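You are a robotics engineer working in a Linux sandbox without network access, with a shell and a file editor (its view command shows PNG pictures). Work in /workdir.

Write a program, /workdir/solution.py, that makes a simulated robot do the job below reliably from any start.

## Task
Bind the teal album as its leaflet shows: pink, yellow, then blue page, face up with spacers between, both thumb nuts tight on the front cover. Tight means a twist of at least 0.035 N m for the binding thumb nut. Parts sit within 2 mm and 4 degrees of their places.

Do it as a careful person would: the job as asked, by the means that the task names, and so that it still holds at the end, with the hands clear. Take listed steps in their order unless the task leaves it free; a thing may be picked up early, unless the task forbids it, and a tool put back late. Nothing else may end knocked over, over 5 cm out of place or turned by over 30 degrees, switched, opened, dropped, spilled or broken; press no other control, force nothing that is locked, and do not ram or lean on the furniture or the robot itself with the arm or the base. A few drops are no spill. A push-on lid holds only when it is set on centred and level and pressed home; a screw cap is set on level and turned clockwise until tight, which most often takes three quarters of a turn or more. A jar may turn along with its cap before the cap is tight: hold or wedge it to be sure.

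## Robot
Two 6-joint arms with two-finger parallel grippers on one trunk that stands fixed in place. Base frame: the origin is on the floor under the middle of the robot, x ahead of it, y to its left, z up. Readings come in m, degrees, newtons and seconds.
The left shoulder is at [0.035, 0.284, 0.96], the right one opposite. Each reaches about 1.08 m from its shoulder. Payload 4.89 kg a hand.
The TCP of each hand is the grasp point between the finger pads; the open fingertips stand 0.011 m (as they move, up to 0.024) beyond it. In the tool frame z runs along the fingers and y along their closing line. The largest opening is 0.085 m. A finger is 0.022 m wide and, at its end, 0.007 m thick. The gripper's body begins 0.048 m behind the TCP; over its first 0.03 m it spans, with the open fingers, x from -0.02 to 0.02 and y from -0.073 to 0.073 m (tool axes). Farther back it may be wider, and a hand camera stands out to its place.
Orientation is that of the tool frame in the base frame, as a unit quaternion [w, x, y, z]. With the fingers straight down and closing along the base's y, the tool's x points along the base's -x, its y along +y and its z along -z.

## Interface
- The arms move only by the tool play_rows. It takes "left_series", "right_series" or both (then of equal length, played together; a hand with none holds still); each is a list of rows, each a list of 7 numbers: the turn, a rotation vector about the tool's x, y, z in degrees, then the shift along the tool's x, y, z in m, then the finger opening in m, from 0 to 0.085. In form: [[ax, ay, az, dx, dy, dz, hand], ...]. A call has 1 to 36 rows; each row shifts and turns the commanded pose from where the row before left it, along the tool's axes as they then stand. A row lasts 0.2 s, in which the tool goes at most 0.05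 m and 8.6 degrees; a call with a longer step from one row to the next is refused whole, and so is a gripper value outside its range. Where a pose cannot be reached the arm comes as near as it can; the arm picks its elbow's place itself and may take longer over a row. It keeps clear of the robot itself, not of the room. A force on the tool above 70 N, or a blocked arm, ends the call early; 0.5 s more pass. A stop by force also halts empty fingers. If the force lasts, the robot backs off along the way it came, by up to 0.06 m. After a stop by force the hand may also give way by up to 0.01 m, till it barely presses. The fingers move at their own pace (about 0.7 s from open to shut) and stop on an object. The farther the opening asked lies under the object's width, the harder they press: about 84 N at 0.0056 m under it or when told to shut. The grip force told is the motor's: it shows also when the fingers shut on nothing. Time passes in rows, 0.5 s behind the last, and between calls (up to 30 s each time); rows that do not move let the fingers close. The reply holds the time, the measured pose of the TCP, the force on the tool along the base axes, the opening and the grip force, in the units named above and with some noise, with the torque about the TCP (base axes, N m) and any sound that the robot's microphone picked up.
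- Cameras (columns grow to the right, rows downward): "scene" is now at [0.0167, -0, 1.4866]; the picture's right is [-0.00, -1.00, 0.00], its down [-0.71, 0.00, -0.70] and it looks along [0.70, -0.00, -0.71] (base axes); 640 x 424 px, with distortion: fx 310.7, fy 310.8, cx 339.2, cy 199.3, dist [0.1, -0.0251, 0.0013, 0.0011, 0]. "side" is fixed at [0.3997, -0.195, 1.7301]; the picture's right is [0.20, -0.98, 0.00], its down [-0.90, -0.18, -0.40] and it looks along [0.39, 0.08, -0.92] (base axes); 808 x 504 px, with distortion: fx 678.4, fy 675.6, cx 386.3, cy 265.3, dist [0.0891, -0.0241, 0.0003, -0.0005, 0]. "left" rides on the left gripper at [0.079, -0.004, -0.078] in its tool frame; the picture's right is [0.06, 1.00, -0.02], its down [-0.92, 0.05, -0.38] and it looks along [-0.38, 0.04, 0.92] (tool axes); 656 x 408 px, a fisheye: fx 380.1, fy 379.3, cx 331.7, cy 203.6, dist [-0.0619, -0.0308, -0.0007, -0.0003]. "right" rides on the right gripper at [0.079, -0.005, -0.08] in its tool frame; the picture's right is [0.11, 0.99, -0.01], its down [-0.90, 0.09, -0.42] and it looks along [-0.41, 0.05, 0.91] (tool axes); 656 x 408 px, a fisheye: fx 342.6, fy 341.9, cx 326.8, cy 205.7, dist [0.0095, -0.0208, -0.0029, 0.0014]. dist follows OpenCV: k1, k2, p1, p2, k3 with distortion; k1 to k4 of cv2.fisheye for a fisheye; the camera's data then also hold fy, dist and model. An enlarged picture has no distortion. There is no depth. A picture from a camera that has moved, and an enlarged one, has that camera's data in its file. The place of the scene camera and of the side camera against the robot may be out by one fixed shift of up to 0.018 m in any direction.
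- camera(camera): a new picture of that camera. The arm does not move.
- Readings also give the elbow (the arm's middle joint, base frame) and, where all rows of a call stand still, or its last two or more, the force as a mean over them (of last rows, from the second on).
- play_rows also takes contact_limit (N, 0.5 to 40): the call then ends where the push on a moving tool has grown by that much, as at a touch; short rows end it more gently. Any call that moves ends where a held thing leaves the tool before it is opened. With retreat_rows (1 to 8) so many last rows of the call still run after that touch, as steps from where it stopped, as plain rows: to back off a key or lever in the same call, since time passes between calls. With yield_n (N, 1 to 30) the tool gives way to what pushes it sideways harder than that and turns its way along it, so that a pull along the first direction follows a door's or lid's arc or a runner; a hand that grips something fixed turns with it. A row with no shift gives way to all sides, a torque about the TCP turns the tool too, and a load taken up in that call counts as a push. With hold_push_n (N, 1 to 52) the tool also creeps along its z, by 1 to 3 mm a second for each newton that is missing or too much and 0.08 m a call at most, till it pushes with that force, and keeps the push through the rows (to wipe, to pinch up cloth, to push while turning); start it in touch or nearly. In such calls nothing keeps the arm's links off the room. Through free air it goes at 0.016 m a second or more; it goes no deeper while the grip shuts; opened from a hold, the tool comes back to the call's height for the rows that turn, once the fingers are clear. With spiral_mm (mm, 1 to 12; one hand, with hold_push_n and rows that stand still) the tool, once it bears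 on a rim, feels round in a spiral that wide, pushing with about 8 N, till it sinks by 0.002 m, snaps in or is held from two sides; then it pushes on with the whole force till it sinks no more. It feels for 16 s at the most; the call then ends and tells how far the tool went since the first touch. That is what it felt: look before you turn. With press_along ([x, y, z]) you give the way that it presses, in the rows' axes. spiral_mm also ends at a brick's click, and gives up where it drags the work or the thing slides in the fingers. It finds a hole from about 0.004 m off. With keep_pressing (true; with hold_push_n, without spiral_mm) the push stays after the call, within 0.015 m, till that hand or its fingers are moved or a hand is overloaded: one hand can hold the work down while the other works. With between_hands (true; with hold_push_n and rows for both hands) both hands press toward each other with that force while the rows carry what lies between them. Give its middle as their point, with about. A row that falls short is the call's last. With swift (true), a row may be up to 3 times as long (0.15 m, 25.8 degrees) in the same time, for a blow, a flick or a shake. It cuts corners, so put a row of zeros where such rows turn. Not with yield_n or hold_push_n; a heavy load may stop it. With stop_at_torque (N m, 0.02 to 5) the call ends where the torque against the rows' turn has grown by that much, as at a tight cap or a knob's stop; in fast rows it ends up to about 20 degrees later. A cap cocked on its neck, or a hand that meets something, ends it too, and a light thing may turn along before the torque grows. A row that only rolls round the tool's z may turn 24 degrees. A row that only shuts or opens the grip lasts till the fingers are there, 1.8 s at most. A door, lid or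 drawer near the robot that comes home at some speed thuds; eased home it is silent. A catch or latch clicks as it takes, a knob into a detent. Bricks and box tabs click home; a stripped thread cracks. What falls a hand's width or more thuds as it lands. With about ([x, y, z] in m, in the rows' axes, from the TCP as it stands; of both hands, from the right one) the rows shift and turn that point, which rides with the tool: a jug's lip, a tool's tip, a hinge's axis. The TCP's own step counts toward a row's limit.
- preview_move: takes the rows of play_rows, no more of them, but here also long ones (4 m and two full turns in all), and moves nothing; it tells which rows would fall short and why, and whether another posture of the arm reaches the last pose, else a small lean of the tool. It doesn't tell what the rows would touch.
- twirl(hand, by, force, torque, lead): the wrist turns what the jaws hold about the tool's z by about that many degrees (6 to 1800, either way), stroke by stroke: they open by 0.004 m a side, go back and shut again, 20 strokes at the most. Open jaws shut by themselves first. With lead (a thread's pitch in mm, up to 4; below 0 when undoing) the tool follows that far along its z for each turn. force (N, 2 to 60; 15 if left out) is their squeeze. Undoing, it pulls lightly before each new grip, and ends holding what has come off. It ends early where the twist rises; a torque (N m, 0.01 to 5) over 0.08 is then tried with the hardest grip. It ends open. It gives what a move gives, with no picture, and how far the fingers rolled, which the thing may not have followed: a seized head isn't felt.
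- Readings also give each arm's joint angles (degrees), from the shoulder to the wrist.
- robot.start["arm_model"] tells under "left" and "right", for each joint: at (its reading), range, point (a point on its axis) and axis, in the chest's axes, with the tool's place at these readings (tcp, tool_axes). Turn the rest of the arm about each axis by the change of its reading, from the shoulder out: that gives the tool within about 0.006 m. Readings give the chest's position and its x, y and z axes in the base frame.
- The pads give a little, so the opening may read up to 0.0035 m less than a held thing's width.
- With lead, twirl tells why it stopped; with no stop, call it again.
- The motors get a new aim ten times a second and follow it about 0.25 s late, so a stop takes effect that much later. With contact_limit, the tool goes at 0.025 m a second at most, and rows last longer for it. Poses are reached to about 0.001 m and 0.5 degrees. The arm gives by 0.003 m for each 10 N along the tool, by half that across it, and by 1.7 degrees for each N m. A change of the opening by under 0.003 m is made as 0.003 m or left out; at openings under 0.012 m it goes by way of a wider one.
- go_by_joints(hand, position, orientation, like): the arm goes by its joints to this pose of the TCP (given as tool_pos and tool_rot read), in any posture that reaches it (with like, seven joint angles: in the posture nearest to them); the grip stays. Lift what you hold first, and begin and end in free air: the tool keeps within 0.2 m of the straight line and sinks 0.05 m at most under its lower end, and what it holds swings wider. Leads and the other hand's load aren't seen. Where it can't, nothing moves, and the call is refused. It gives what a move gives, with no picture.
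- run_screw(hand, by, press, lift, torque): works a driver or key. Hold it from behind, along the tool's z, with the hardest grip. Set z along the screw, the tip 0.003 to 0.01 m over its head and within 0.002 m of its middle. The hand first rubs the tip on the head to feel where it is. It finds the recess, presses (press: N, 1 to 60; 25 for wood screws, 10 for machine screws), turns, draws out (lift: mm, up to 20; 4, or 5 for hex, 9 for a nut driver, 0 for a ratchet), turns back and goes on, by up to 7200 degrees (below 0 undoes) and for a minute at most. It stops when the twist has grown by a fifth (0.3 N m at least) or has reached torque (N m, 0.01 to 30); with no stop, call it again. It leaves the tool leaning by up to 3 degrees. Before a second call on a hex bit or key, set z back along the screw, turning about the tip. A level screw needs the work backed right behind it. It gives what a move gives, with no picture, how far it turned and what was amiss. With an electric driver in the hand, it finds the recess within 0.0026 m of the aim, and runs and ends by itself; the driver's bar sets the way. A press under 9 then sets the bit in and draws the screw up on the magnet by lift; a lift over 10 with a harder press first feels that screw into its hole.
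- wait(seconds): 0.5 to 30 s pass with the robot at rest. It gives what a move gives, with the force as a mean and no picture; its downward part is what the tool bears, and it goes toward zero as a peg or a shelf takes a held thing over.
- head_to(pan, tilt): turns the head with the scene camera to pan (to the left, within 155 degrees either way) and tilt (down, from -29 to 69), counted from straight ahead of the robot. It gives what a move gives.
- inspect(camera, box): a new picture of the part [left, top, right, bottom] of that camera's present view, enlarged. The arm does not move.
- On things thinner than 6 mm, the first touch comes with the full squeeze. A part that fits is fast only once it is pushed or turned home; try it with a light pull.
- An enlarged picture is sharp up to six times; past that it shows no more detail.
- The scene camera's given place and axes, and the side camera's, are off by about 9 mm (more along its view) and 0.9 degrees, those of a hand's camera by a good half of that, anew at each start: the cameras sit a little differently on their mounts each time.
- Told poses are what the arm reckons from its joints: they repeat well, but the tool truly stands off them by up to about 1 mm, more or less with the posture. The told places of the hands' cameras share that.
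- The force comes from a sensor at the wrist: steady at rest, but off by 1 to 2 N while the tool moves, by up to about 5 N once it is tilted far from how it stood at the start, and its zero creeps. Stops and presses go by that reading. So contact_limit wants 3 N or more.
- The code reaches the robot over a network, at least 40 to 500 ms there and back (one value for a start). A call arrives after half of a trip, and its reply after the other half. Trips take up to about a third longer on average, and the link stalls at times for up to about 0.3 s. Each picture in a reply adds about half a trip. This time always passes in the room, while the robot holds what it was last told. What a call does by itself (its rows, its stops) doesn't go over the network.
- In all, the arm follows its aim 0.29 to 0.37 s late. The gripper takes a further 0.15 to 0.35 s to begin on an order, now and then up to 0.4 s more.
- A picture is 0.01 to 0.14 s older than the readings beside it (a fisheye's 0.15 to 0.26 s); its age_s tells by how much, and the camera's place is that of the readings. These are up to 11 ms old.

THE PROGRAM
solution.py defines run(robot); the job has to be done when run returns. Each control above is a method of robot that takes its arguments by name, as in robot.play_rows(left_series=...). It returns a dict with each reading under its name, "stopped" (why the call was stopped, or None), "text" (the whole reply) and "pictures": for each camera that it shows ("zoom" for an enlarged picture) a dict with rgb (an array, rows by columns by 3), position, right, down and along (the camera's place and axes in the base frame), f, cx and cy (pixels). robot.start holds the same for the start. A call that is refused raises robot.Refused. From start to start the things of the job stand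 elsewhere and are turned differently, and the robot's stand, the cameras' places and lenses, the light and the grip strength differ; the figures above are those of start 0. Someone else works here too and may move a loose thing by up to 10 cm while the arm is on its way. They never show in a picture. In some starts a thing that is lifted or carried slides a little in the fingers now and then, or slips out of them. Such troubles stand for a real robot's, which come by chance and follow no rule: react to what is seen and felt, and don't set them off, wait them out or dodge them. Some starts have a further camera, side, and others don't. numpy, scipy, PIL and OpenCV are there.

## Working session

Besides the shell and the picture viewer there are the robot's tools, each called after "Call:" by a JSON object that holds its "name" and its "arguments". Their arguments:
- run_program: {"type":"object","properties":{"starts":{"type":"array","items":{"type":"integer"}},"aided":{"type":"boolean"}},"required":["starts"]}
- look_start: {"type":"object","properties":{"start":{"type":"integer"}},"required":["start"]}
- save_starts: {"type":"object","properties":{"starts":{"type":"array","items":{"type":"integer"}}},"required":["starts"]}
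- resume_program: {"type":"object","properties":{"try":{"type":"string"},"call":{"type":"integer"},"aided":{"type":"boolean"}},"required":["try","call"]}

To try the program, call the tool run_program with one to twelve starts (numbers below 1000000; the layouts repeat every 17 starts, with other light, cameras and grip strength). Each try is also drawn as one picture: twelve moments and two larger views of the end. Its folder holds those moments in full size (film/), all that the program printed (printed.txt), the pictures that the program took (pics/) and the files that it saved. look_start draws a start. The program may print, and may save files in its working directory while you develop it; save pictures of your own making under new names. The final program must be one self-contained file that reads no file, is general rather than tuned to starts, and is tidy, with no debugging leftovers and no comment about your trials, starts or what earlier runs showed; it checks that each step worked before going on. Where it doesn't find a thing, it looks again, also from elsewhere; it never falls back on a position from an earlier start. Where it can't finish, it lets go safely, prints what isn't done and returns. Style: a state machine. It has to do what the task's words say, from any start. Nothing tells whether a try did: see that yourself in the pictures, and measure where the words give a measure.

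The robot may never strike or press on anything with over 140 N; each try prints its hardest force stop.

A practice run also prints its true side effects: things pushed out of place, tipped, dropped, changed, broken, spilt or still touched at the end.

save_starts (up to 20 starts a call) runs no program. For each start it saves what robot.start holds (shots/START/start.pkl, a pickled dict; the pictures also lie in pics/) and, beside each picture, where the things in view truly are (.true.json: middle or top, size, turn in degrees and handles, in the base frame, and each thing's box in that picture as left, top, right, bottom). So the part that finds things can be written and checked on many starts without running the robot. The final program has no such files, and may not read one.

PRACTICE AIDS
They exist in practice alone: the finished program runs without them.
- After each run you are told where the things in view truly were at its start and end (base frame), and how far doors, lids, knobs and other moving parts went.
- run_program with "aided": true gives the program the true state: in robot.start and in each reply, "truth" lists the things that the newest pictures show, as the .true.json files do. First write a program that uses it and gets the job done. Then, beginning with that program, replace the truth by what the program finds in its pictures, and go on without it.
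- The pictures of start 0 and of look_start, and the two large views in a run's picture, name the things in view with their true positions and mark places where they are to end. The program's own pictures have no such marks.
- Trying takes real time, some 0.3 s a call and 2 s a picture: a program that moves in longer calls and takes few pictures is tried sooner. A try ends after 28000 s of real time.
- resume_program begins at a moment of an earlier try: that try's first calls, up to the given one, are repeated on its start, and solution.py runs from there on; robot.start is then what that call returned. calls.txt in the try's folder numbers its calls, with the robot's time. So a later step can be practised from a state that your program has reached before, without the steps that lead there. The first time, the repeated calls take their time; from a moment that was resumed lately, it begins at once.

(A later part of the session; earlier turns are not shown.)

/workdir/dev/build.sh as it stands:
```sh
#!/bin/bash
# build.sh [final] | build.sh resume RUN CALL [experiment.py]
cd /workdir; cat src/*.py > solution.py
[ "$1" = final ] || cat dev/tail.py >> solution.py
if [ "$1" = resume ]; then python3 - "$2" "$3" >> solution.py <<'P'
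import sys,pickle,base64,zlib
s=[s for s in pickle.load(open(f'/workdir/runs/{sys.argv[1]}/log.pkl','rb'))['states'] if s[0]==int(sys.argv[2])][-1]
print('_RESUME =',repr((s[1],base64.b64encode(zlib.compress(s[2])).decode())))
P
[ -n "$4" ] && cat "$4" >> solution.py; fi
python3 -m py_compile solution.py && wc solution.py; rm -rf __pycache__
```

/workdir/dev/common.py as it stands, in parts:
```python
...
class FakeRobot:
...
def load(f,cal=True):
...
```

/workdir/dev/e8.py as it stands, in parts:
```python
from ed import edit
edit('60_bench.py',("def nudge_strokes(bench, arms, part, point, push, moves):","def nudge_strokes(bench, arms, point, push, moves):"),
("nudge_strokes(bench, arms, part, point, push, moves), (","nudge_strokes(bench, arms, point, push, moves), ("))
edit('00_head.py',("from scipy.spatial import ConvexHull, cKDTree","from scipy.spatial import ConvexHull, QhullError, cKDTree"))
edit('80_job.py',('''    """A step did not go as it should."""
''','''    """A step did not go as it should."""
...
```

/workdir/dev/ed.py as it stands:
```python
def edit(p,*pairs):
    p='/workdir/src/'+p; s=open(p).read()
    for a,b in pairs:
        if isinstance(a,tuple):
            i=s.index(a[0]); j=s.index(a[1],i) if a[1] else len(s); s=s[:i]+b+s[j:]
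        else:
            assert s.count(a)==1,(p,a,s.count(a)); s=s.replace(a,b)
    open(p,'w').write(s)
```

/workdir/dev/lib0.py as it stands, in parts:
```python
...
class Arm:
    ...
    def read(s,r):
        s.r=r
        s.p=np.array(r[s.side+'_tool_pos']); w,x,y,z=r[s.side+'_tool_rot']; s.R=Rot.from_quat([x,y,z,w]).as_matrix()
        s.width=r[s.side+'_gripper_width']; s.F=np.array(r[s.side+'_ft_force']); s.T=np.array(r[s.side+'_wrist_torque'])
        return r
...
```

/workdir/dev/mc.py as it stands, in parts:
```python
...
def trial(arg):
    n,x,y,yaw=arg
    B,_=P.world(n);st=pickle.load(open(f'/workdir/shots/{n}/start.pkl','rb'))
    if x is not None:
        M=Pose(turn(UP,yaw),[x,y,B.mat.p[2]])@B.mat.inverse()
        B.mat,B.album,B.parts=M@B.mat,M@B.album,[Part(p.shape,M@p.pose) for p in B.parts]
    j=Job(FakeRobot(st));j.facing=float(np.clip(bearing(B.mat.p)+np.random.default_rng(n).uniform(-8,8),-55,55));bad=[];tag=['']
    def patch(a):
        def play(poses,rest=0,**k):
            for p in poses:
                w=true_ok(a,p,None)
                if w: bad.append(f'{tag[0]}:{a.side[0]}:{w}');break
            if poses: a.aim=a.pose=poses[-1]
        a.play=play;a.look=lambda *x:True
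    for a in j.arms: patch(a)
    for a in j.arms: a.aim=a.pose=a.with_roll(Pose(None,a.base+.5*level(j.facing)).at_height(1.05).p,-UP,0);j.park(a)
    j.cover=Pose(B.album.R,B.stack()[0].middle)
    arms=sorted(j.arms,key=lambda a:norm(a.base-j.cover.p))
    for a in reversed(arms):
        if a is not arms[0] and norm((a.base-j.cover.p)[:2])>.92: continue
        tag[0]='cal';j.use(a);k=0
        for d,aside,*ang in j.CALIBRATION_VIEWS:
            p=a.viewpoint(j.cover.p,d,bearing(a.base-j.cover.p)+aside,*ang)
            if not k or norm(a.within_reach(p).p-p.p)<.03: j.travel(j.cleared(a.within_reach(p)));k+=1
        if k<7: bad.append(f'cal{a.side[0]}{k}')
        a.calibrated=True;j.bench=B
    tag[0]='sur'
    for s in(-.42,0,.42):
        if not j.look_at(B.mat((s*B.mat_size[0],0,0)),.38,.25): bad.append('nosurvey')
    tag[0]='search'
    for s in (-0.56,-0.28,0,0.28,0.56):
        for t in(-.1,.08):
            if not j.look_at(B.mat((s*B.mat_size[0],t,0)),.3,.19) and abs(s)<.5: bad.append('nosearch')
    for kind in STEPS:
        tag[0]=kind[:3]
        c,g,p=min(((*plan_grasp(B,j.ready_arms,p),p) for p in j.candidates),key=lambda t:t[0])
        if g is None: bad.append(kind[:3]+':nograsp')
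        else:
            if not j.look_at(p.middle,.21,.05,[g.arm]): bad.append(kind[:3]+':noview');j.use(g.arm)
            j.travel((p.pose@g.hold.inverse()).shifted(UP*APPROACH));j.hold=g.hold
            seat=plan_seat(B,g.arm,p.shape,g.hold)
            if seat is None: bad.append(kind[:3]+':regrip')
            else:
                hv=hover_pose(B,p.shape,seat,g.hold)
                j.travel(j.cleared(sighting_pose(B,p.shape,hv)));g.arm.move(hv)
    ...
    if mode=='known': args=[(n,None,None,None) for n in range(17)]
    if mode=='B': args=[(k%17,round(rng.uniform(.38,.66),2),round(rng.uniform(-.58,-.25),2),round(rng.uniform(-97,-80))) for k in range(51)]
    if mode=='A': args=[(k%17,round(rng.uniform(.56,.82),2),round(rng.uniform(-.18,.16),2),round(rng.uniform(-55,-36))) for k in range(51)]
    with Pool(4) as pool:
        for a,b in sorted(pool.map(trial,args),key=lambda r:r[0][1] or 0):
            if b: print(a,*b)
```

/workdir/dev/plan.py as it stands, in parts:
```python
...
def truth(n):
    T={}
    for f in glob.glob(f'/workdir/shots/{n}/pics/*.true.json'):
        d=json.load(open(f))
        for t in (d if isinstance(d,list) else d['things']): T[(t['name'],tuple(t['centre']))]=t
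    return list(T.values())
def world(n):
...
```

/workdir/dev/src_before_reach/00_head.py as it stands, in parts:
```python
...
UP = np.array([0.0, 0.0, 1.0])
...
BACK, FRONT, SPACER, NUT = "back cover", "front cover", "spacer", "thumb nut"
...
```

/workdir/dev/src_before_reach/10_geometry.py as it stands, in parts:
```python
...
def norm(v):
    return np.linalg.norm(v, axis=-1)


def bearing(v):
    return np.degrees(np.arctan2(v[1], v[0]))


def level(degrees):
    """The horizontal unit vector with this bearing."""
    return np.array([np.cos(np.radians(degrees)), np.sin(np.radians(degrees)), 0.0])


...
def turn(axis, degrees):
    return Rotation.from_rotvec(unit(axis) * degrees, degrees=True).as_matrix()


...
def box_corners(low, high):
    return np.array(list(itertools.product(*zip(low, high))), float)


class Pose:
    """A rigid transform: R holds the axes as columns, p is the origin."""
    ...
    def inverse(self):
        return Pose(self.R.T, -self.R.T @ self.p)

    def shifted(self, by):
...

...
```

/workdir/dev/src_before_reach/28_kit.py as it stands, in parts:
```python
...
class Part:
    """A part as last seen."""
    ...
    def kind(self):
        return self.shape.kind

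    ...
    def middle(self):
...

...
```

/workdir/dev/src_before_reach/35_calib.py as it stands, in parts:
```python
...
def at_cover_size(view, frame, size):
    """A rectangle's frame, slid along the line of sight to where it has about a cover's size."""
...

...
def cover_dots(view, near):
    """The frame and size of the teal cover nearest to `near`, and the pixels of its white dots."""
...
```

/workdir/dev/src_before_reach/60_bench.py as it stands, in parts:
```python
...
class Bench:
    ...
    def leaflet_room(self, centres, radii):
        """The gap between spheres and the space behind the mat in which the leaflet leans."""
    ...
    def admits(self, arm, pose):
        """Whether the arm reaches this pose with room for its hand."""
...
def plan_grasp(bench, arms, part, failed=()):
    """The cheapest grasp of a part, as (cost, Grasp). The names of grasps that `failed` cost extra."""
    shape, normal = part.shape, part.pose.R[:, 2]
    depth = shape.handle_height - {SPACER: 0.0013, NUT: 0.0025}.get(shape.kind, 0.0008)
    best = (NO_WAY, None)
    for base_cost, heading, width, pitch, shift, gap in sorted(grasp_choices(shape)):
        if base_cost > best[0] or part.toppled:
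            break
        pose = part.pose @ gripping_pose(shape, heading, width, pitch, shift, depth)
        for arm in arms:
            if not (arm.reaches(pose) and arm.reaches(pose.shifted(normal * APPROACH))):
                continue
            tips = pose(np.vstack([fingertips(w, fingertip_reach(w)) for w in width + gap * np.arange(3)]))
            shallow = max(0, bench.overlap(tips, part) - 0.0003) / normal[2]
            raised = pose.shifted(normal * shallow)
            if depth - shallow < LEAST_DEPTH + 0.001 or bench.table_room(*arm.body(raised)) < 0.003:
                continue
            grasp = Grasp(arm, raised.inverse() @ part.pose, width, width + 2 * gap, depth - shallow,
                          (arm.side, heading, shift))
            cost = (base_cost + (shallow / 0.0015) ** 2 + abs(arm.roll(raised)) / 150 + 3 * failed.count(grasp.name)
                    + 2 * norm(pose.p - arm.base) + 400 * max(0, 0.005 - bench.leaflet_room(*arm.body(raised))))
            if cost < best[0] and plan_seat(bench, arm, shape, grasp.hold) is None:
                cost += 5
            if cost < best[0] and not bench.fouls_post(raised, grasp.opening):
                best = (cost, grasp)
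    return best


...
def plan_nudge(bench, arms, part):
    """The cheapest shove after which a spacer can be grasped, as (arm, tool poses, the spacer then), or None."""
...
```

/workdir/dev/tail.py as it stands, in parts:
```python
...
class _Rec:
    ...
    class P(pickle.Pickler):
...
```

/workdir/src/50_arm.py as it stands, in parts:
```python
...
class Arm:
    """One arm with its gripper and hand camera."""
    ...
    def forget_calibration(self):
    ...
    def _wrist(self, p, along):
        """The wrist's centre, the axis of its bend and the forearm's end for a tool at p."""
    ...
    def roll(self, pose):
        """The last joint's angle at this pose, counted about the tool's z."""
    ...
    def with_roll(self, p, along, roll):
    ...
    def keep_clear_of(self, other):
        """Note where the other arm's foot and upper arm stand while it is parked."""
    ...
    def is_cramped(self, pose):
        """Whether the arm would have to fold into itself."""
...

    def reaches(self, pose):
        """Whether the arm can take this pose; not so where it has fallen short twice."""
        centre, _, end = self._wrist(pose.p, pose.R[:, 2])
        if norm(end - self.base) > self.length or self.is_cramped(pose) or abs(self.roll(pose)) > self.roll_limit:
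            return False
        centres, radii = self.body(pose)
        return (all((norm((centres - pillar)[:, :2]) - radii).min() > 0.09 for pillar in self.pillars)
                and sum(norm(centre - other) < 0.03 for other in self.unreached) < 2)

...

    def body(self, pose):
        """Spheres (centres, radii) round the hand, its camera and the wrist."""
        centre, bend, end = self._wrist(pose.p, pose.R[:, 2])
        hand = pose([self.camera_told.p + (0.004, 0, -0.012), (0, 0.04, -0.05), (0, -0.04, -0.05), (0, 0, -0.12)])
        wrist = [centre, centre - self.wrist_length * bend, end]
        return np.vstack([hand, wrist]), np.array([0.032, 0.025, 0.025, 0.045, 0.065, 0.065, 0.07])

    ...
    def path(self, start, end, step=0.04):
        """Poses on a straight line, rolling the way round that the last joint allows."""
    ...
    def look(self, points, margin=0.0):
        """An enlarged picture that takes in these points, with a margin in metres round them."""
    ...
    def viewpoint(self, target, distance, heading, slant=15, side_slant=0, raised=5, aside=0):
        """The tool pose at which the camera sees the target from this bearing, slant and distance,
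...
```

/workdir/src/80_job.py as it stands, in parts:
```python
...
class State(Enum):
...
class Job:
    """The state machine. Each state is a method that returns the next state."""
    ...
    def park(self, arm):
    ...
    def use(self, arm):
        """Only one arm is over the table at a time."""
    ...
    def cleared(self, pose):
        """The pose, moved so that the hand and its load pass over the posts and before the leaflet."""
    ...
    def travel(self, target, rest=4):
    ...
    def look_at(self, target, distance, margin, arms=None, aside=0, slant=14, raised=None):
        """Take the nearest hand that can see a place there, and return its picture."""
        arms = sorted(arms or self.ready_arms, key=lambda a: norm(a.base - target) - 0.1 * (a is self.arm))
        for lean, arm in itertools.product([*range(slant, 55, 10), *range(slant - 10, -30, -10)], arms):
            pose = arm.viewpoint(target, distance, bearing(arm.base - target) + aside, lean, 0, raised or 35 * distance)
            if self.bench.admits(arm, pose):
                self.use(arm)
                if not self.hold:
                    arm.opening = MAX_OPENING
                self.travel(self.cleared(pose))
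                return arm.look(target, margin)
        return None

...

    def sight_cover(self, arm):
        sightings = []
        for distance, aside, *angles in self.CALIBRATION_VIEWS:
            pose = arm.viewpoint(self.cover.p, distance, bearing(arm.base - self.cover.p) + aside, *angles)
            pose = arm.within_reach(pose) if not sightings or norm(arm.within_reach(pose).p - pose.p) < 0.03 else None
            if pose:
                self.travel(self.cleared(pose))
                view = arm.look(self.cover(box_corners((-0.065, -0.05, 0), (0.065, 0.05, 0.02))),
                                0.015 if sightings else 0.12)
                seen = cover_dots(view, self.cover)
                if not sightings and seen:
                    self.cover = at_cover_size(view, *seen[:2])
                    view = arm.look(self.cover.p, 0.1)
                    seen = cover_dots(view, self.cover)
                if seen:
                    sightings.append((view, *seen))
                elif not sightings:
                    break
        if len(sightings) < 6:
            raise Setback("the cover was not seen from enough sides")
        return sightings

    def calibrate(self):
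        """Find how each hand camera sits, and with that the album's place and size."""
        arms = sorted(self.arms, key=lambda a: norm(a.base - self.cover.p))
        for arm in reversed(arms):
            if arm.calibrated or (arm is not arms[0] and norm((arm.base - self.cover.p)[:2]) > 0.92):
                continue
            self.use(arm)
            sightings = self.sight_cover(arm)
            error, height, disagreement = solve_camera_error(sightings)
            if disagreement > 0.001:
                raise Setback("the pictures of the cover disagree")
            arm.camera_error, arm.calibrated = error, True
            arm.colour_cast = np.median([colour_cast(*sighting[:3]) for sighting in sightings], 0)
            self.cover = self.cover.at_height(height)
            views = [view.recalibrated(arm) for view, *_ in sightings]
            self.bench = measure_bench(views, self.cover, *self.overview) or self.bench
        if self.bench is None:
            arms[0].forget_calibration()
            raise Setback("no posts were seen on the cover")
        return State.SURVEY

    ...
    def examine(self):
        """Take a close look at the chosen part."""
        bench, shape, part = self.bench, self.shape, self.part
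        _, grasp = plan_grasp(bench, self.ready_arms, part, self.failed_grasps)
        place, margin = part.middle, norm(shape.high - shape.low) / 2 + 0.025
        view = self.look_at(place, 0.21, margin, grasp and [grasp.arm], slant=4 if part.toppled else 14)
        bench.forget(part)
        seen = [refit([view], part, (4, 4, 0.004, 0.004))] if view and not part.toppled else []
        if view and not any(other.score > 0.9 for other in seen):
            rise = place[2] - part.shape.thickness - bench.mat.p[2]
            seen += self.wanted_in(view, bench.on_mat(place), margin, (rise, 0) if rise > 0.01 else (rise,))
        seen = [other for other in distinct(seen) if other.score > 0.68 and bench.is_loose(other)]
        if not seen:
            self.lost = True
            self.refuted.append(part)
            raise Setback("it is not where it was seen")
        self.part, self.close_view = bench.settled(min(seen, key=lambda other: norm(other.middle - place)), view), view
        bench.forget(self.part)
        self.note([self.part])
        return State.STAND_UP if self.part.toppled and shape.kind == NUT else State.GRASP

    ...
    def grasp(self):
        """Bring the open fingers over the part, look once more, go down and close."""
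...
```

```bash
cd /workdir/dev; python3 - <<'E'
from ed import *
edit('50_arm.py',
(("    def reaches(self, pose):","    def body(self, pose):"),
'''    def room_beside(self, pillar, pose):
        centres, radii = self.body(pose)
        return (norm((centres - pillar)[:, :2]) - radii).min() - 0.09

    def reaches(self, pose):
        """Whether the arm can take this pose; not so where it has fallen short twice."""
        centre, _, end = self._wrist(pose.p, pose.R[:, 2])
        return (norm(end - self.base) < self.length and abs(self.roll(pose)) < self.roll_limit
                and not self.is_cramped(pose) and all(self.room_beside(pillar, pose) > 0 for pillar in self.pillars)
                and sum(norm(centre - other) < 0.03 for other in self.unreached) < 2)

    def within_reach(self, pose):
        """The pose, moved to where the arm neither meets the robot nor has to stretch too far."""
        for pillar in self.pillars:
            pose = pose.shifted(level(bearing(pose.p - pillar)) * max(0, -1.15 * self.room_beside(pillar, pose)))
        while self.is_cramped(pose):
            pose = pose.shifted(0.003 * level(bearing(pose.p - self.base)))
        _, _, end = self._wrist(pose.p, pose.R[:, 2])
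        return pose.shifted(-level(bearing(end - self.base)) * max(0, 1.15 * (norm(end - self.base) - self.length)))

'''),
)
edit('80_job.py',
(("    def sight_cover(self, arm):","        if len(sightings) < 6:"),
'''    def cover_viewpoints(self, arm):
        """The calibration views that this arm can take, each aimed at the cover as it is known by then."""
        for index, (distance, aside, *angles) in enumerate(self.CALIBRATION_VIEWS):
            wanted = arm.viewpoint(self.cover.p, distance, bearing(arm.base - self.cover.p) + aside, *angles)
            pose = arm.within_reach(wanted)
            if index == 0 or (norm(pose.p - wanted.p) < 0.03 and arm.reaches(pose)):
                yield pose

    def sight_cover(self, arm):
        sightings = []
        for pose in self.cover_viewpoints(arm):
            self.travel(self.cleared(pose))
            view = arm.look(self.cover(box_corners((-0.065, -0.05, 0), (0.065, 0.05, 0.02))),
                            0.015 if sightings else 0.12)
            seen = cover_dots(view, self.cover)
            if not sightings and seen:
                self.cover = at_cover_size(view, *seen[:2])
                view = arm.look(self.cover.p, 0.1)
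                seen = cover_dots(view, self.cover)
            if seen:
                sightings.append((view, *seen))
            elif not sightings:
                break
'''),
(("        arms = sorted(self.arms, key=lambda a: norm(a.base - self.cover.p))","            self.use(arm)\n            sightings"),
'''        near, far = sorted(self.arms, key=lambda a: norm(a.base - self.cover.p))
        both = (norm((far.base - self.cover.p)[:2]) < 0.92 and len(list(self.cover_viewpoints(far))) >= 6
                and self.setbacks < 4)
        for arm in (far, near) if both else (near,):
            if arm.calibrated:
                continue
'''),
("arms[0].forget_calibration()","near.forget_calibration()"),
)
s=open('mc.py').read()
a=s.index("        tag[0]='cal'");b=s.index("        if k<7")
s=s[:a]+"""        ps=list(j.cover_viewpoints(a));k=len(ps)
        if k<6 and a is not arms[0]: bad.append('skipfar');continue
        tag[0]='cal';j.use(a)
        for p in ps: j.travel(j.cleared(p))
"""+s[b:]
s=s.replace("if g is None: bad.append(kind[:3]+':nograsp')","if g is None: bad.append(kind[:3]+(':nudge' if kind==SPACER and plan_nudge(B,j.ready_arms,p) else ':NOGRASP')+'%.2f'%min(norm((p.middle-a.base)[:2]) for a in j.arms))")
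open('mc.py','w').write(s)
E
awk 'length>120{print FILENAME": "FNR}' ../src/*.py;  python3 mc.py known; echo B; python3 mc.py B; echo A; python3 mc.py A
```

```text
(1, None, None, None) spa:regrip
(3, None, None, None) spa:nudge1.03
(5, None, None, None) spa:nudge1.04 spa:regrip
(7, None, None, None) spa:nudge0.76
(11, None, None, None) spa:regrip
(16, None, None, None) fro:regrip
B
(1, 0.38, -0.31, -81) thu:regrip
(16, 0.38, -0.46, -96) thu:regrip
(2, 0.39, -0.34, -87) thu:regrip
(3, 0.39, -0.34, -97) thu:regrip
(16, 0.4, -0.31, -84) thu:regrip
(5, 0.4, -0.3, -96) spa:regrip thu:regrip
(7, 0.41, -0.36, -86) spa:nudge0.26 thu:regrip
(6, 0.41, -0.37, -81) thu:regrip
(5, 0.43, -0.3, -88) spa:regrip thu:regrip
(5, 0.44, -0.27, -91) spa:regrip
(9, 0.46, -0.39, -88) skipfar
(7, 0.5, -0.26, -89) spa:nudge0.30
(7, 0.54, -0.49, -93) spa:nudge0.41
(2, 0.55, -0.34, -88) call6
A
(5, 0.58, 0.11, -54) spa:regrip
(7, 0.59, 0.05, -43) spa:nudge0.62
(5, 0.61, 0.11, -45) spa:regrip
(5, 0.61, 0.14, -48) spa:regrip
(7, 0.67, 0.14, -46) spa:nudge0.71
(8, 0.67, 0.03, -36) spa:noview spa:regrip
(11, 0.67, 0.1, -43) spa:regrip
(7, 0.71, -0.09, -50) spa:nudge0.67
(8, 0.72, -0.05, -36) spa:nudge1.03
(11, 0.75, -0.0, -49) spa:regrip
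(0, 0.77, 0.13, -50) spa:nudge0.99
(15, 0.77, -0.04, -39) spa:NOGRASP1.08
(14, 0.78, 0.15, -37) spa:NOGRASP1.09
(15, 0.79, -0.1, -43) spa:nudge1.08
(8, 0.79, -0.1, -53) spa:nudge1.02
(3, 0.8, 0.1, -55) fro:regrip spa:NOGRASP1.03 spa:nudge0.88
(12, 0.8, -0.14, -41) spa:NOGRASP1.10
(13, 0.8, 0.15, -55) spa:NOGRASP1.06
(12, 0.81, -0.05, -45) spa:NOGRASP1.11
(9, 0.82, 0.05, -43) fro:regrip pin:regrip
```

```bash
cd /workdir/dev; cat > t18.py <<'E'
from common import *
import plan as P
S=np.array([[.035,.284,.96],[.035,-.284,.96]]);Bs=np.array([[.06,.42,.96],[.06,-.42,.96]])
def info(n,x=None,y=None,yaw=None):
    B,_=P.world(n)
    if x is not None:
        M=Pose(turn(UP,yaw),[x,y,B.mat.p[2]])@B.mat.inverse()
        B.mat,B.album,B.parts=M@B.mat,M@B.album,[Part(p.shape,M@p.pose) for p in B.parts]
    p=max(B.parts,key=lambda p:norm(S-p.middle).min())
    print(n,x,y,yaw,'far',p.middle.round(3),'shoulder %.3f base %.3f centre %.3f'%(norm(S-p.middle).min(),norm((Bs-p.middle)[:,:2]).min(),norm(p.middle[:2])),'robot in mat frame',B.mat.inverse()((0,0,0))[:2].round(3),round(B.mat.yaw))
for n in range(17): info(n)
for a in [(15, 0.77, -0.04, -39),(14, 0.78, 0.15, -37),(3, 0.8, 0.1, -55),(12, 0.8, -0.14, -41),(13, 0.8, 0.15, -55),(12, 0.81, -0.05, -45)]: info(*a)
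E
python3 t18.py
```

```text
0 None None None far [ 0.999 -0.247  0.756] shoulder 0.986 base 0.955 centre 1.029 robot in mat frame [-0.554 -0.544] -48
1 None None None far [ 0.992 -0.08   0.752] shoulder 1.000 base 0.992 centre 0.995 robot in mat frame [-0.472 -0.521] -41
2 None None None far [ 0.876 -0.158  0.759] shoulder 0.874 base 0.857 centre 0.890 robot in mat frame [-0.432 -0.51 ] -40
3 None None None far [ 1.05  -0.134  0.748] shoulder 1.048 base 1.030 centre 1.059 robot in mat frame [-0.552 -0.538] -43
4 None None None far [ 0.945 -0.071  0.744] shoulder 0.959 base 0.951 centre 0.948 robot in mat frame [-0.463 -0.502] -40
5 None None None far [ 1.073 -0.174  0.756] shoulder 1.064 base 1.042 centre 1.087 robot in mat frame [-0.476 -0.594] -52
6 None None None far [ 0.945 -0.082  0.76 ] shoulder 0.953 base 0.947 centre 0.949 robot in mat frame [-0.445 -0.471] -42
7 None None None far [ 1.016 -0.103  0.748] shoulder 1.020 base 1.007 centre 1.021 robot in mat frame [-0.511 -0.507] -39
8 None None None far [ 0.544 -0.723  0.751] shoulder 0.704 base 0.571 centre 0.905 robot in mat frame [-0.384 -0.435] -89
9 None None None far [ 0.96  -0.073  0.744] shoulder 0.973 base 0.965 centre 0.963 robot in mat frame [-0.479 -0.505] -41
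10 None None None far [ 1.022 -0.217  0.744] shoulder 1.013 base 0.983 centre 1.045 robot in mat frame [-0.493 -0.598] -50
11 None None None far [ 1.012 -0.112  0.755] shoulder 1.013 base 1.001 centre 1.018 robot in mat frame [-0.504 -0.499] -43
12 None None None far [ 0.761 -0.808  0.743] shoulder 0.921 base 0.801 centre 1.110 robot in mat frame [-0.521 -0.556] -85
13 None None None far [ 0.963 -0.316  0.752] shoulder 0.952 base 0.909 centre 1.014 robot in mat frame [-0.542 -0.411] -47
14 None None None far [ 0.953 -0.296  0.75 ] shoulder 0.942 base 0.902 centre 0.998 robot in mat frame [-0.546 -0.426] -49
15 None None None far [ 0.931 -0.21   0.761] shoulder 0.921 base 0.896 centre 0.954 robot in mat frame [-0.453 -0.417] -48
16 None None None far [ 0.949 -0.291  0.764] shoulder 0.935 base 0.898 centre 0.993 robot in mat frame [-0.542 -0.478] -43
15 0.77 -0.04 -39 far [ 1.108 -0.141  0.761] shoulder 1.101 base 1.084 centre 1.117 robot in mat frame [-0.624 -0.453] -39
14 0.78 0.15 -37 far [1.081 0.047 0.75 ] shoulder 1.093 base 1.087 centre 1.082 robot in mat frame [-0.533 -0.589] -37
3 0.8 0.1 -55 far [ 1.042 -0.106  0.748] shoulder 1.045 base 1.031 centre 1.048 robot in mat frame [-0.377 -0.713] -55
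12 0.8 -0.14 -41 far [ 1.151 -0.27   0.743] shoulder 1.137 base 1.101 centre 1.182 robot in mat frame [-0.696 -0.419] -41
13 0.8 0.15 -55 far [ 1.062 -0.089  0.752] shoulder 1.066 base 1.056 centre 1.066 robot in mat frame [-0.336 -0.741] -55
12 0.81 -0.05 -45 far [ 1.151 -0.204  0.743] shoulder 1.139 base 1.112 centre 1.169 robot in mat frame [-0.608 -0.537] -45
```

```bash
cd /workdir/dev; python3 - <<'E'
s=open('mc.py').read()
a=s.index("    if mode=='B'");b=s.index("    with Pool")
s=s[:a]+"""    else:
        args=[]
        for k in range(int(sys.argv[2])):
            yaw=round({'A':-45,'B':-90,'C':0}[mode]+rng.uniform(-7,7));p=turn(UP,yaw)@level(rng.uniform(36,53))*rng.uniform(.57,.79)
            args.append((k%17,float(p[0].round(2)),float(p[1].round(2)),yaw))
"""+s[b:]
s=s.replace("Pool(4)","Pool(2)").replace("    j=Job(FakeRobot(st))","    if max(norm(np.array([[.035,.284,.96],[.035,-.284,.96]])-p.middle).min() for p in B.parts)>1.08: return arg,[]\n    j=Job(FakeRobot(st))")
s=s.replace("if b: print(a,*b)","if set(b)-{'spa:regrip'}: print(a,*b)")
open('mc.py','w').write(s)
E
echo B; python3 mc.py B 34; echo C; python3 mc.py C 17; echo A; python3 mc.py A 85
```

```text
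B
(6, 0.37, -0.44, -93) thu:regrip
(3, 0.37, -0.46, -91) thu:regrip
(0, 0.39, -0.43, -88) thu:regrip
(1, 0.4, -0.54, -92) thu:regrip
(2, 0.4, -0.42, -86) call6 thu:regrip
(10, 0.43, -0.42, -87) thu:regrip
(0, 0.43, -0.4, -94) thu:regrip
(13, 0.44, -0.46, -92) thu:regrip
(7, 0.48, -0.53, -95) spa:nudge0.39
(7, 0.53, -0.43, -91) spa:nudge0.38
C
(3, 0.32, 0.47, 6) blu:NOGRASP0.12 spa:NOGRASP0.10 spa:NOGRASP0.14 spa:regrip thu:regrip yel:NOGRASP0.09
(9, 0.41, 0.58, 7) spa:NOGRASP0.02 spa:NOGRASP0.09
(10, 0.42, 0.43, 3) blu:NOGRASP0.18 spa:NOGRASP0.07 spa:NOGRASP0.15
(0, 0.43, 0.39, 2) fro:regrip spa:NOGRASP0.05 spa:NOGRASP0.12
(11, 0.43, 0.47, 3) fro:regrip spa:NOGRASP0.11 spa:noview
(6, 0.44, 0.37, -3) spa:NOGRASP0.11
(2, 0.45, 0.52, 1) spa:NOGRASP0.08 spa:regrip
(13, 0.46, 0.44, -2) spa:NOGRASP0.08 spa:NOGRASP0.17
(5, 0.48, 0.49, -5) spa:NOGRASP0.09 spa:regrip
(14, 0.48, 0.45, 1) spa:NOGRASP0.12 spa:NOGRASP0.14
(12, 0.49, 0.6, 0) spa:NOGRASP0.11
(7, 0.53, 0.48, -5) spa:NOGRASP0.14 spa:nudge0.65
(4, 0.55, 0.48, 5) spa:NOGRASP0.16 spa:regrip
(8, 0.56, 0.55, 2) spa:NOGRASP0.14
(1, 0.57, 0.52, -7) spa:NOGRASP0.14
A
Still running in the background as job /tmp/bash_jobs.1000/474a6d8e1cb5 (pid 11027).
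```

```bash
sed -n '/^A/,$p' /tmp/bash_jobs.1000/474a6d8e1cb5/stdout
```

```text
A
(7, 0.61, 0.02, -43) spa:nudge0.62
(7, 0.62, -0.04, -44) spa:nudge0.61
(15, 0.63, 0.09, -38) spa:noview
(15, 0.64, 0.03, -40) spa:noview spa:regrip
(7, 0.68, 0.07, -46) spa:nudge0.70
(7, 0.71, -0.03, -50) spa:nudge0.68
(15, 0.71, -0.0, -40) spa:nudge1.03
(7, 0.71, 0.12, -40) spa:nudge0.77
(8, 0.73, -0.02, -43) spa:nudge1.02
(6, 0.74, -0.18, -51) skipfar
(15, 0.77, 0.03, -50) spa:nudge1.06
```

```bash
cd /workdir/dev; python3 - <<'E'
from ed import *
edit('80_job.py',
(("        for lean, arm in itertools.product([*range(slant","            if self.bench.admits(arm, pose):"),
'''        leans = [*range(slant, 55, 10), *range(slant - 10, -30, -10)]
        for swerve, lean, arm in itertools.product((0, 40, -40, 80, -80), leans, arms):
            heading = bearing(arm.base - target) + aside + swerve
            pose = arm.viewpoint(target, distance, heading, lean, 0, raised or 35 * distance)
'''))
E
python3 - <<'E'
from mc import *
for a in [(15, 0.63, 0.09, -38),(15, 0.64, 0.03, -40),(8, 0.67, 0.03, -36),(3, 0.8, 0.1, -55),(13, 0.8, 0.15, -55)]: print(trial(a))
E
```

```text
((15, 0.63, 0.09, -38), [])
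((15, 0.64, 0.03, -40), ['spa:regrip'])
((8, 0.67, 0.03, -36), ['spa:noview', 'spa:regrip'])
((3, 0.8, 0.1, -55), ['fro:regrip', 'spa:NOGRASP1.03', 'spa:nudge0.88'])
((13, 0.8, 0.15, -55), ['spa:NOGRASP1.06'])
```

```bash
cd /workdir/dev; cat > t19.py <<'E'
from common import *
import plan as P
def make(n,x,y,yaw):
    B,_=P.world(n);st=pickle.load(open(f'/workdir/shots/{n}/start.pkl','rb'));arms=[Arm(FakeRobot(st),s) for s in('left','right')]
    M=Pose(turn(UP,yaw),[x,y,B.mat.p[2]])@B.mat.inverse()
    B.mat,B.album,B.parts=M@B.mat,M@B.album,[Part(p.shape,M@p.pose) for p in B.parts]
    return B,arms
if __name__=='__main__':
  for a in [(8, 0.67, 0.03, -36),(3, 0.8, 0.1, -55),(13, 0.8, 0.15, -55)]:
    B,arms=make(*a);print(a,[norm((x.base-B.mat.p)[:2]).round(2) for x in arms])
    for p in B.parts[:4]:
        c,g=plan_grasp(B,arms,p);loc=B.mat.inverse()@p.pose
        print('  ',p.middle.round(3),'mat',loc.p.round(3),round(loc.yaw),'yaw',round(p.pose.yaw),[(norm((x.base-p.middle)[:2]).round(2),round(bearing(p.middle-x.base))) for x in arms],round(c,1),g and (g.name,round(np.degrees(np.arcsin(g.hold.R[0,2])))),'' if g else bool(plan_nudge(B,arms,p)))
  print()
  for n in range(17):
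    B,_=P.world(n);print(n,[(tuple((B.mat.inverse()(p.middle)[:2]*100).round().astype(int).tolist()),round((p.pose.yaw-B.mat.yaw)%180)) for p in sorted(B.parts[:4],key=lambda p:-B.mat.inverse()(p.middle)[0])[:2]])
E
python3 t19.py
```

```text
(8, 0.67, 0.03, -36) [np.float64(0.72), np.float64(0.76)]
   [0.317 0.167 0.745] mat [-0.367 -0.097  0.002] -163 yaw 161 [(np.float64(0.36), -45), (np.float64(0.64), 66)] 1.4 (('left', 270, 0), 0) 
   [0.428 0.307 0.745] mat [-0.359  0.081  0.002] -17 yaw -53 [(np.float64(0.38), -17), (np.float64(0.81), 63)] 1.1 (('left', 270, 0), 0) 
   [ 0.898 -0.249  0.745] mat [ 0.348 -0.092  0.002] 169 yaw 133 [(np.float64(1.07), -39), (np.float64(0.85), 12)] 2.0 (('right', 90, 0), 0) 
   [ 1.009 -0.097  0.751] mat [0.349 0.096 0.008] -112 yaw -148 [(np.float64(1.08), -29), (np.float64(1.0), 19)] 71.4 (('left', 270, -0.036), -45) 
(3, 0.8, 0.1, -55) [np.float64(0.81), np.float64(0.9)]
   [0.574 0.384 0.748] mat [-0.362 -0.022  0.008] 100 yaw 45 [(np.float64(0.52), -4), (np.float64(0.95), 57)] 1.5 (('left', 90, 0), 0) 
   [0.674 0.437 0.748] mat [-0.348  0.09   0.008] 39 yaw -16 [(np.float64(0.61), 2), (np.float64(1.05), 54)] 1.7 (('left', 270, 0), 0) 
   [ 0.913 -0.199  0.748] mat [ 0.31  -0.079  0.008] 5 yaw -50 [(np.float64(1.05), -36), (np.float64(0.88), 15)] 3.0 (('right', 270, 0), -10) 
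   [ 1.042 -0.106  0.748] mat [0.308 0.081 0.008] -111 yaw -166 [(np.float64(1.11), -28), (np.float64(1.03), 18)] 100 None True
(13, 0.8, 0.15, -55) [np.float64(0.79), np.float64(0.93)]
   [0.617 0.441 0.752] mat [-0.344  0.017  0.008] 134 yaw 79 [(np.float64(0.56), 2), (np.float64(1.03), 57)] 1.4 (('left', 90, 0), 0) 
   [0.707 0.5   0.752] mat [-0.34   0.125  0.008] 42 yaw -13 [(np.float64(0.65), 7), (np.float64(1.12), 55)] 3.2 (('left', 270, 0.012), 5) 
   [ 0.893 -0.184  0.752] mat [ 0.327 -0.115  0.008] 64 yaw 9 [(np.float64(1.03), -36), (np.float64(0.87), 16)] 7.4 (('right', 90, 0), 0) 
   [ 1.062 -0.089  0.752] mat [0.346 0.078 0.008] 131 yaw 76 [(np.float64(1.12), -27), (np.float64(1.06), 18)] 14.6 (('right', 270, 0.024), 45) 

0 [((31, -7), 75), ((30, 3), 23)]
1 [((33, 7), 148), ((29, -7), 11)]
2 [((34, -7), 95), ((31, -11), 95)]
3 [((31, -8), 5), ((31, 8), 69)]
4 [((34, -12), 29), ((31, 5), 167)]
5 [((32, 14), 110), ((31, 0), 150)]
6 [((31, 10), 170), ((30, -9), 32)]
7 [((34, 5), 164), ((19, -14), 89)]
8 [((35, 10), 68), ((35, -9), 169)]
9 [((30, -7), 27), ((29, 7), 163)]
10 [((37, -7), 88), ((33, 5), 1)]
11 [((34, -5), 81), ((31, 11), 34)]
12 [((35, 13), 169), ((31, -3), 26)]
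13 [((35, 8), 131), ((33, -12), 64)]
14 [((30, 10), 78), ((29, -5), 115)]
15 [((33, 13), 75), ((29, -6), 167)]
16 [((35, -4), 80), ((33, -12), 28)]
```

```bash
cd /workdir/dev; python3 - <<'E'
from t19 import *
B,arms=make(8, 0.67, 0.03, -36);p=B.parts[3]
c,g=plan_grasp(B,arms,p);pose=p.pose@g.hold.inverse();cs,rs=g.arm.body(pose)
print(c,B.mat.inverse()(cs),B.leaflet_room(cs,rs),g.depth,B.mat.inverse()(g.arm.base))
print(plan_grasp(B,arms[1:],p),plan_nudge(B,arms,p) is not None)
E
```

```text
71.43782241793596 [[0.1941 0.1617 0.0321]
 [0.2859 0.1645 0.0613]
 [0.2559 0.0903 0.0613]
 [0.225  0.1459 0.1108]
 [0.145  0.1782 0.197 ]
 [0.0698 0.1465 0.1392]
 [0.0176 0.2699 0.1392]] -0.13647990999371443 0.006275757575757576 [-0.7226 -0.0429  0.2171]
(100, None) True
```

```bash
cd /workdir/dev; python3 - <<'E'
from t19 import *
for n in range(17):
    B,_=P.world(n);t=[t for t in P.truth(n) if 'leaflet' in t['name']][0]
    c=np.array(t['centre']);_,arms=make(n,*B.mat.p[:2],B.mat.yaw)
    v=[]
    for p in B.parts:
        cost,g=plan_grasp(B,arms,p)
        if g:
            r=B.leaflet_room(*g.arm.body(p.pose@g.hold.inverse()))
            if r<0.004: v.append((p.kind,round(cost,1),round(r,3)))
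    print(n,B.mat.inverse()(c).round(2),np.round(t['size'],2),round(t['yaw']-B.mat.yaw),round(B.leaflet_room(c[None],0),3),v)
E
```

```text
0 [-0.06  0.27  0.13] [0.42 0.19 0.26] 7 -0.074 []
1 [-0.09  0.29  0.13] [0.42 0.19 0.26] -3 -0.09 []
2 [0.01 0.29 0.13] [0.42 0.19 0.26] -2 -0.091 []
3 [-0.01  0.26  0.13] [0.42 0.19 0.26] 1 -0.062 []
4 [-0.01  0.26  0.13] [0.42 0.19 0.26] -2 -0.058 []Traceback (most recent call last):
  File "<stdin>", line 3, in <module>
IndexError: list index out of range
```

```bash
cd /workdir/dev; python3 - <<'E'
from t19 import *
for n in range(5,17):
    B,_=P.world(n);t=[t for t in P.truth(n) if 'leaflet' in t['name']]
    _,arms=make(n,*B.mat.p[:2],B.mat.yaw)
    v=[]
    for p in B.parts:
        cost,g=plan_grasp(B,arms,p)
        if g:
            r=B.leaflet_room(*g.arm.body(p.pose@g.hold.inverse()))
            if r<0.004: v.append((p.kind,round(cost,1),round(r,3)))
    print(n,[(B.mat.inverse()(np.array(t['centre'])).round(2),round(t['yaw']-B.mat.yaw)) for t in t[:1]],v)
E
```

```text
5 [] []
6 [(array([0.04, 0.25, 0.13]), 2)] []
7 [] []
8 [(array([-0.1 ,  0.28,  0.13]), -5)] []
9 [(array([0.04, 0.27, 0.13]), 4)] []
10 [] []
11 [(array([-0.05,  0.29,  0.13]), 2)] []
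12 [] []
13 [(array([0.02, 0.28, 0.13]), 1)] []
14 [] []
15 [(array([0.04, 0.27, 0.13]), -1)] []
16 [(array([-0.03,  0.27,  0.13]), -4)] []
```

```bash
cd /workdir/dev; python3 - <<'E'
from ed import *
edit('60_bench.py',
("""            cost = (base_cost + (shallow / 0.0015) ** 2 + abs(arm.roll(raised)) / 150 + 3 * failed.count(grasp.name)
                    + 2 * norm(pose.p - arm.base) + 400 * max(0, 0.005 - bench.leaflet_room(*arm.body(raised))))
""","""            intrusion = max(0, 0.005 - bench.leaflet_room(*arm.body(raised)))
            cost = (base_cost + (shallow / 0.0015) ** 2 + (intrusion / 0.0045) ** 2 + abs(arm.roll(raised)) / 150
                    + 2 * norm(pose.p - arm.base) + 3 * failed.count(grasp.name))
"""))
edit('80_job.py',
(("    def cover_viewpoints(self, arm):","    def sight_cover(self, arm):"),
'''    def cover_viewpoints(self, arm):
        """The calibration views that this arm can take, leaning toward it or away as far as need be."""
        for distance, aside, *angles in self.CALIBRATION_VIEWS:
            toward = bearing(arm.base - self.cover.p)
            pose = arm.viewpoint(np.zeros(3), distance, toward + aside, *angles)
            leaning = [Pose(turn(level(toward + 90), lean), self.cover.p) @ pose
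                       for lean in sorted(range(-15, 25, 3), key=abs)]
            yield from itertools.islice(filter(arm.reaches, leaning), 1)

'''),
("""        both = (norm((far.base - self.cover.p)[:2]) < 0.92 and len(list(self.cover_viewpoints(far))) >= 6
                and self.setbacks < 4)
""","""        both = norm((far.base - self.cover.p)[:2]) < 0.95 and self.setbacks < 4
"""),
("""        view = self.look_at(place, 0.21, margin, grasp and [grasp.arm], slant=4 if part.toppled else 14)
""","""        slant = 4 if part.toppled else 14
        view = (grasp and self.look_at(place, 0.21, margin, [grasp.arm], slant=slant)
                or self.look_at(place, 0.21, margin, slant=slant))
"""),
)
s=open('mc.py').read().replace('>.92','>.95').replace("if k<7","if k<9");open('mc.py','w').write(s)
E
awk 'length>120{print FILENAME": "FNR}' ../src/*.py; python3 mc.py known; echo B; python3 mc.py B 34;  python3 - <<'E'
from mc import *
for a in [(6, 0.74, -0.18, -51),(8, 0.67, 0.03, -36),(3, 0.8, 0.1, -55),(13, 0.8, 0.15, -55)]: print(trial(a))
E
```

```text
(3, None, None, None) spa:nudge1.03
(5, None, None, None) spa:nudge1.04 spa:regrip
(7, None, None, None) spa:nudge0.76
(8, None, None, None) call8
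(16, None, None, None) fro:regrip
B
(6, 0.37, -0.44, -93) call7 thu:regrip
(3, 0.37, -0.46, -91) call7 thu:regrip
(0, 0.39, -0.43, -88) call8 thu:regrip
(1, 0.4, -0.54, -92) thu:regrip
(2, 0.4, -0.42, -86) call8 thu:regrip
(10, 0.43, -0.42, -87) call8 thu:regrip
(0, 0.43, -0.4, -94) call8 thu:regrip
(13, 0.44, -0.46, -92) thu:regrip
(16, 0.47, -0.41, -85) call8
(7, 0.48, -0.53, -95) spa:nudge0.39
(7, 0.53, -0.43, -91) spa:nudge0.38
((6, 0.74, -0.18, -51), [])
((8, 0.67, 0.03, -36), ['spa:nudge1.00'])
((3, 0.8, 0.1, -55), ['fro:regrip', 'spa:nudge1.03'])
((13, 0.8, 0.15, -55), ['spa:NOGRASP1.06'])
```

```bash
cd /workdir/dev; cat > x6.py <<'E'
def _x(job):
    for a in job.arms:
        a.length = a.upper_arm + a.forearm - 0.006; a.pillars = []; a.unreached = []
    job.arms[1].keep_clear_of(job.arms[0])
    job.park(job.arms[1]); job.arms[1].calibrated = False
    old = Arm.is_cramped
    Arm.is_cramped = lambda s, p: old(s, p) or norm((s._wrist(p.p, p.R[:, 2])[2] - s.base)[:2]) < 0.215
    return State.CHOOSE
_EXPERIMENT = _x
E
./build.sh resume 032_start76 361 dev/x6.py
```

```text
  2334  13701 158118 solution.py
```

Call:
{"name": "resume_program", "arguments": {"try": "032_start76", "call": 361}}

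```text
start 76: the program ran to its end; ended at 1168 s after 117 calls; force stops 0; side effects: none; picture: runs/038_start76/film.png
truly, at the start (base frame, m): spacer strip middle [0.339, -0.011, 0.741], turned 108.0 degrees; pink album page middle [0.505, -0.551, 0.748], turned -86.0 degrees; spacer strip middle [0.517, -0.016, 0.741], turned -106.0 degrees; yellow album page middle [0.378, -0.199, 0.748], turned -89.0 degrees; spacer strip middle [0.356, -0.726, 0.741], turned 80.0 degrees; blue album page middle [0.501, -0.198, 0.748], turned -92.0 degrees; spacer strip middle [0.544, -0.723, 0.744], turned 159.0 degrees; album front cover middle [0.357, -0.576, 0.748], turned -107.0 degrees; binding thumb nut middle [0.331, -0.327, 0.748], turned -177.0 degrees; binding thumb nut middle [0.348, -0.409, 0.748], turned -13.0 degrees; album back cover middle [0.465, -0.377, 0.768], turned -89.0 degrees; album parts board middle [0.442, -0.376, 0.74], turned -89.0 degrees; album leaflet middle [0.721, -0.267, 0.87], turned -94.0 degrees; red type wheel middle [0.56, -0.875, 0.742], turned 172.0 degrees; green type wheel middle [0.691, -0.819, 0.745], turned 85.0 degrees
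truly, at the end (base frame, m): spacer strip middle [0.465, -0.328, 0.75], turned 90.0 degrees; pink album page middle [0.464, -0.379, 0.758], turned -91.0 degrees; spacer strip middle [0.464, -0.328, 0.769], turned -91.0 degrees; yellow album page middle [0.464, -0.379, 0.767], turned -91.0 degrees; spacer strip middle [0.464, -0.328, 0.759], turned 89.0 degrees; blue album page middle [0.464, -0.379, 0.777], turned -91.0 degrees; spacer strip middle [0.465, -0.328, 0.778], turned -91.0 degrees; album front cover middle [0.464, -0.381, 0.787], turned -91.0 degrees; binding thumb nut middle [0.491, -0.328, 0.791], turned -37.0 degrees; binding thumb nut middle [0.438, -0.328, 0.791], turned 127.0 degrees
Thumb nut 2 took a twist of 0.26 N m.
The album is bound and both thumb nuts are tight.
```

```bash
cd /workdir; cut -c1-150 $(ls -d runs/* | tail -1)/notes.txt
```

```text
#1 t855 cpu0 CHOOSE thumb nut 
#1 t855 cpu1 EXAMINE thumb nut 
#3 t862 cpu2 GRASP thumb nut right w85.2 F[-0.84  1.46  0.22]
#11 t876 cpu2 ALIGN thumb nut right w14.7 F[-1.5  0.7 -0.5] hold [-3.4  0.1 17.8] tilt 15.1
#11 t876 cpu2 SET_DOWN thumb nut right w14.7 F[-1.5  0.7 -0.5] hold [-3.4  0.1 17.8] tilt 15.1
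#15 t890 cpu5 EXAMINE thumb nut right w23.1 F[-1.5  1.  -0.1]
#17 t893 cpu5 GRASP thumb nut right w85.2 F[-0.74  0.56 -0.04]
#25 t908 cpu6 ALIGN thumb nut right w14.7 F[-0.1 -0.1 -0.7] hold [ 0.3  0.2 15.9] tilt 0.1
#27 t910 cpu6 MOUNT thumb nut right w14.7 F[-0.15  0.1  -0.34] hold [ 0.   0.1 16.1] tilt 0.1 album [ 463.5 -324.7  746.1] -89.1
   #29 stopped in row 10 (right hand): the force on the tool changed by as much as was asked; the commanded po
   #36 stopped in row 3 (right hand): the force on the tool changed by as much as was asked; the commanded pos
#36 t931 cpu6 SCREW thumb nut right w14.7 F[0.4 0.  0.7] hold [ 0.   0.1 16.1] tilt 0.0
#42 t946 cpu6 SCREW thumb nut right w23.1 F[-0.1  0.2  0.1]
#49 t967 cpu6 SCREW thumb nut right w23.1 F[-0.6  0.3  0.1]
#56 t990 cpu6 SCREW thumb nut right w23.1 F[-0.3  0.  -0.1]
#63 t1012 cpu7 SCREW thumb nut right w23.1 F[-0.2 -0.2  0. ]
#70 t1032 cpu7 SCREW thumb nut right w23.1 F[-0.6  0.4  0.2]
#77 t1052 cpu7 SCREW thumb nut right w23.1 F[-0.6  0.4  0.5]
#86 t1087 cpu7 SCREW thumb nut right w23.1 F[-0.8  0.3  0.2]
#95 t1123 cpu7 SCREW thumb nut right w23.1 F[-0.8  0.4  0. ]
   #99 stopped in row 6 (right hand): the torque grew by the amount asked; the commanded pose is now the measu
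#102 t1142 cpu7 TIGHTEN thumb nut right w23.1 F[-0.1  0.  -0.2]
   > Thumb nut 2 took a twist of 0.26 N m.
#114 t1158 cpu7 VERIFY thumb nut right w23.1 F[-0.6 -0.1 -0.4]
#116 t1163 cpu7 CHOOSE thumb nut right w85.2 F[-0.49 -0.16 -0.41]
#116 t1163 cpu7 FINISH thumb nut right w85.2 F[-0.49 -0.16 -0.41] album [ 463.7 -328.3  746.1] -90.7
   > The album is bound and both thumb nuts are tight.
```

```bash
cd /workdir/dev; cat > x7.py <<'E'
def _pv(job, arm, target):
    job.arm = arm
    way = [job.cleared(p) for p in [arm.aim] + arm.path(arm.aim, target, 0.036)] + [target]
    rows, last = [], arm.aim
    for pose in way if len(way) <= 36 else way[::-2][::-1]:
        step = last.inverse() @ pose
        rows.append([*Rotation.from_matrix(step.R).as_rotvec(degrees=True).tolist(), *step.p.tolist(), 0.085]); last = pose
    return arm.robot.preview_move(**{arm.side + '_series': rows})['text'], len(rows)
def _x(job):
    import re
    for a in job.arms:
        a.length = a.upper_arm + a.forearm - 0.006; a.pillars = []; a.unreached = []
    right, left = job.arms
    left.keep_clear_of(right)
    rng = np.random.default_rng(1)
    for arm in (left, right):
        job.use(arm)
        job.travel(arm.with_roll(np.array([0.48, -0.3, 0.9]), -UP, 0))
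        n = bad = 0
        while n < 70:
            p = (right.base + rng.uniform(0.15, 0.3) * level(rng.uniform(-50, 60))) * (1, 1, 0) + UP * (0.77 + 0.3 * rng.random() ** 2)
            t = np.radians(rng.uniform(0, 30)); tb = rng.uniform(0, 360)
            pose = arm.within_reach(arm.with_roll(p, -UP * np.cos(t) + level(tb) * np.sin(t), rng.uniform(-150, 150)))
            if not job.bench.admits(arm, pose) or pose.p[0] < 0.24: continue
            n += 1
            text, k = _pv(job, arm, pose)
            if not text.startswith('every row'):
                bad += 1
                print('B', arm.side[0], pose.p.round(2), round(np.degrees(t)), round(tb), round(arm.roll(pose)), (arm._wrist(pose.p, pose.R[:, 2])[2] - arm.base).round(2), k, re.findall(r'\(row[^)]*\)', text)[-1][1:66].replace('the arm would meet ', ''))
        print('Sum', arm.side, bad, n)
_EXPERIMENT = _x
E
./build.sh resume 032_start76 361 dev/x7.py
```

```text
  2356  13849 159440 solution.py
```

Call:
{"name": "resume_program", "arguments": {"try": "032_start76", "call": 361}}

```text
start 76: the program ran to its end; ended at 889 s after 143 calls; force stops 0; side effects: none; picture: runs/039_start76/film.png
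truly, at the start (base frame, m): spacer strip middle [0.339, -0.011, 0.741], turned 108.0 degrees; pink album page middle [0.505, -0.551, 0.748], turned -86.0 degrees; spacer strip middle [0.517, -0.016, 0.741], turned -106.0 degrees; yellow album page middle [0.378, -0.199, 0.748], turned -89.0 degrees; spacer strip middle [0.356, -0.726, 0.741], turned 80.0 degrees; blue album page middle [0.501, -0.198, 0.748], turned -92.0 degrees; spacer strip middle [0.544, -0.723, 0.744], turned 159.0 degrees; album front cover middle [0.357, -0.576, 0.748], turned -107.0 degrees; binding thumb nut middle [0.331, -0.327, 0.748], turned -177.0 degrees; binding thumb nut middle [0.348, -0.409, 0.748], turned -13.0 degrees; album back cover middle [0.465, -0.377, 0.768], turned -89.0 degrees; album parts board middle [0.442, -0.376, 0.74], turned -89.0 degrees; album leaflet middle [0.721, -0.267, 0.87], turned -94.0 degrees; red type wheel middle [0.56, -0.875, 0.742], turned 172.0 degrees; green type wheel middle [0.691, -0.819, 0.745], turned 85.0 degrees
truly, at the end (base frame, m): spacer strip middle [0.465, -0.325, 0.75], turned 91.0 degrees; pink album page middle [0.465, -0.375, 0.758], turned -89.0 degrees; spacer strip middle [0.464, -0.325, 0.769], turned -89.0 degrees; yellow album page middle [0.465, -0.375, 0.767], turned -89.0 degrees; spacer strip middle [0.464, -0.325, 0.759], turned 91.0 degrees; blue album page middle [0.465, -0.375, 0.777], turned -89.0 degrees; spacer strip middle [0.465, -0.325, 0.778], turned -89.0 degrees; album front cover middle [0.465, -0.377, 0.787], turned -89.0 degrees; binding thumb nut middle [0.491, -0.324, 0.791], turned -36.0 degrees; binding thumb nut middle [0.348, -0.41, 0.748], turned -13.0 degrees; album back cover middle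 [0.465, -0.377, 0.768], turned -89.0 degrees; album parts board middle [0.442, -0.376, 0.74], turned -89.0 degrees; album leaflet middle [0.721, -0.267, 0.87], turned -94.0 degrees
B l [ 0.35 -0.4   0.98] 2 139 19 [ 0.37 -0.67  0.27] 7 row 6: the other arm; short by 0.006 m and 1.0
Sum left 1 70
B r [ 0.27 -0.41  0.95] 29 88 -109 [ 0.05 -0.09  0.25] 12 row 10: the robot's body; short by 0.003 m and
B r [ 0.3  -0.36  1.06] 18 60 131 [ 0.04 -0.03  0.34] 29 row 28: the robot's body; short by 0.009 m and
Sum right 2 70
```

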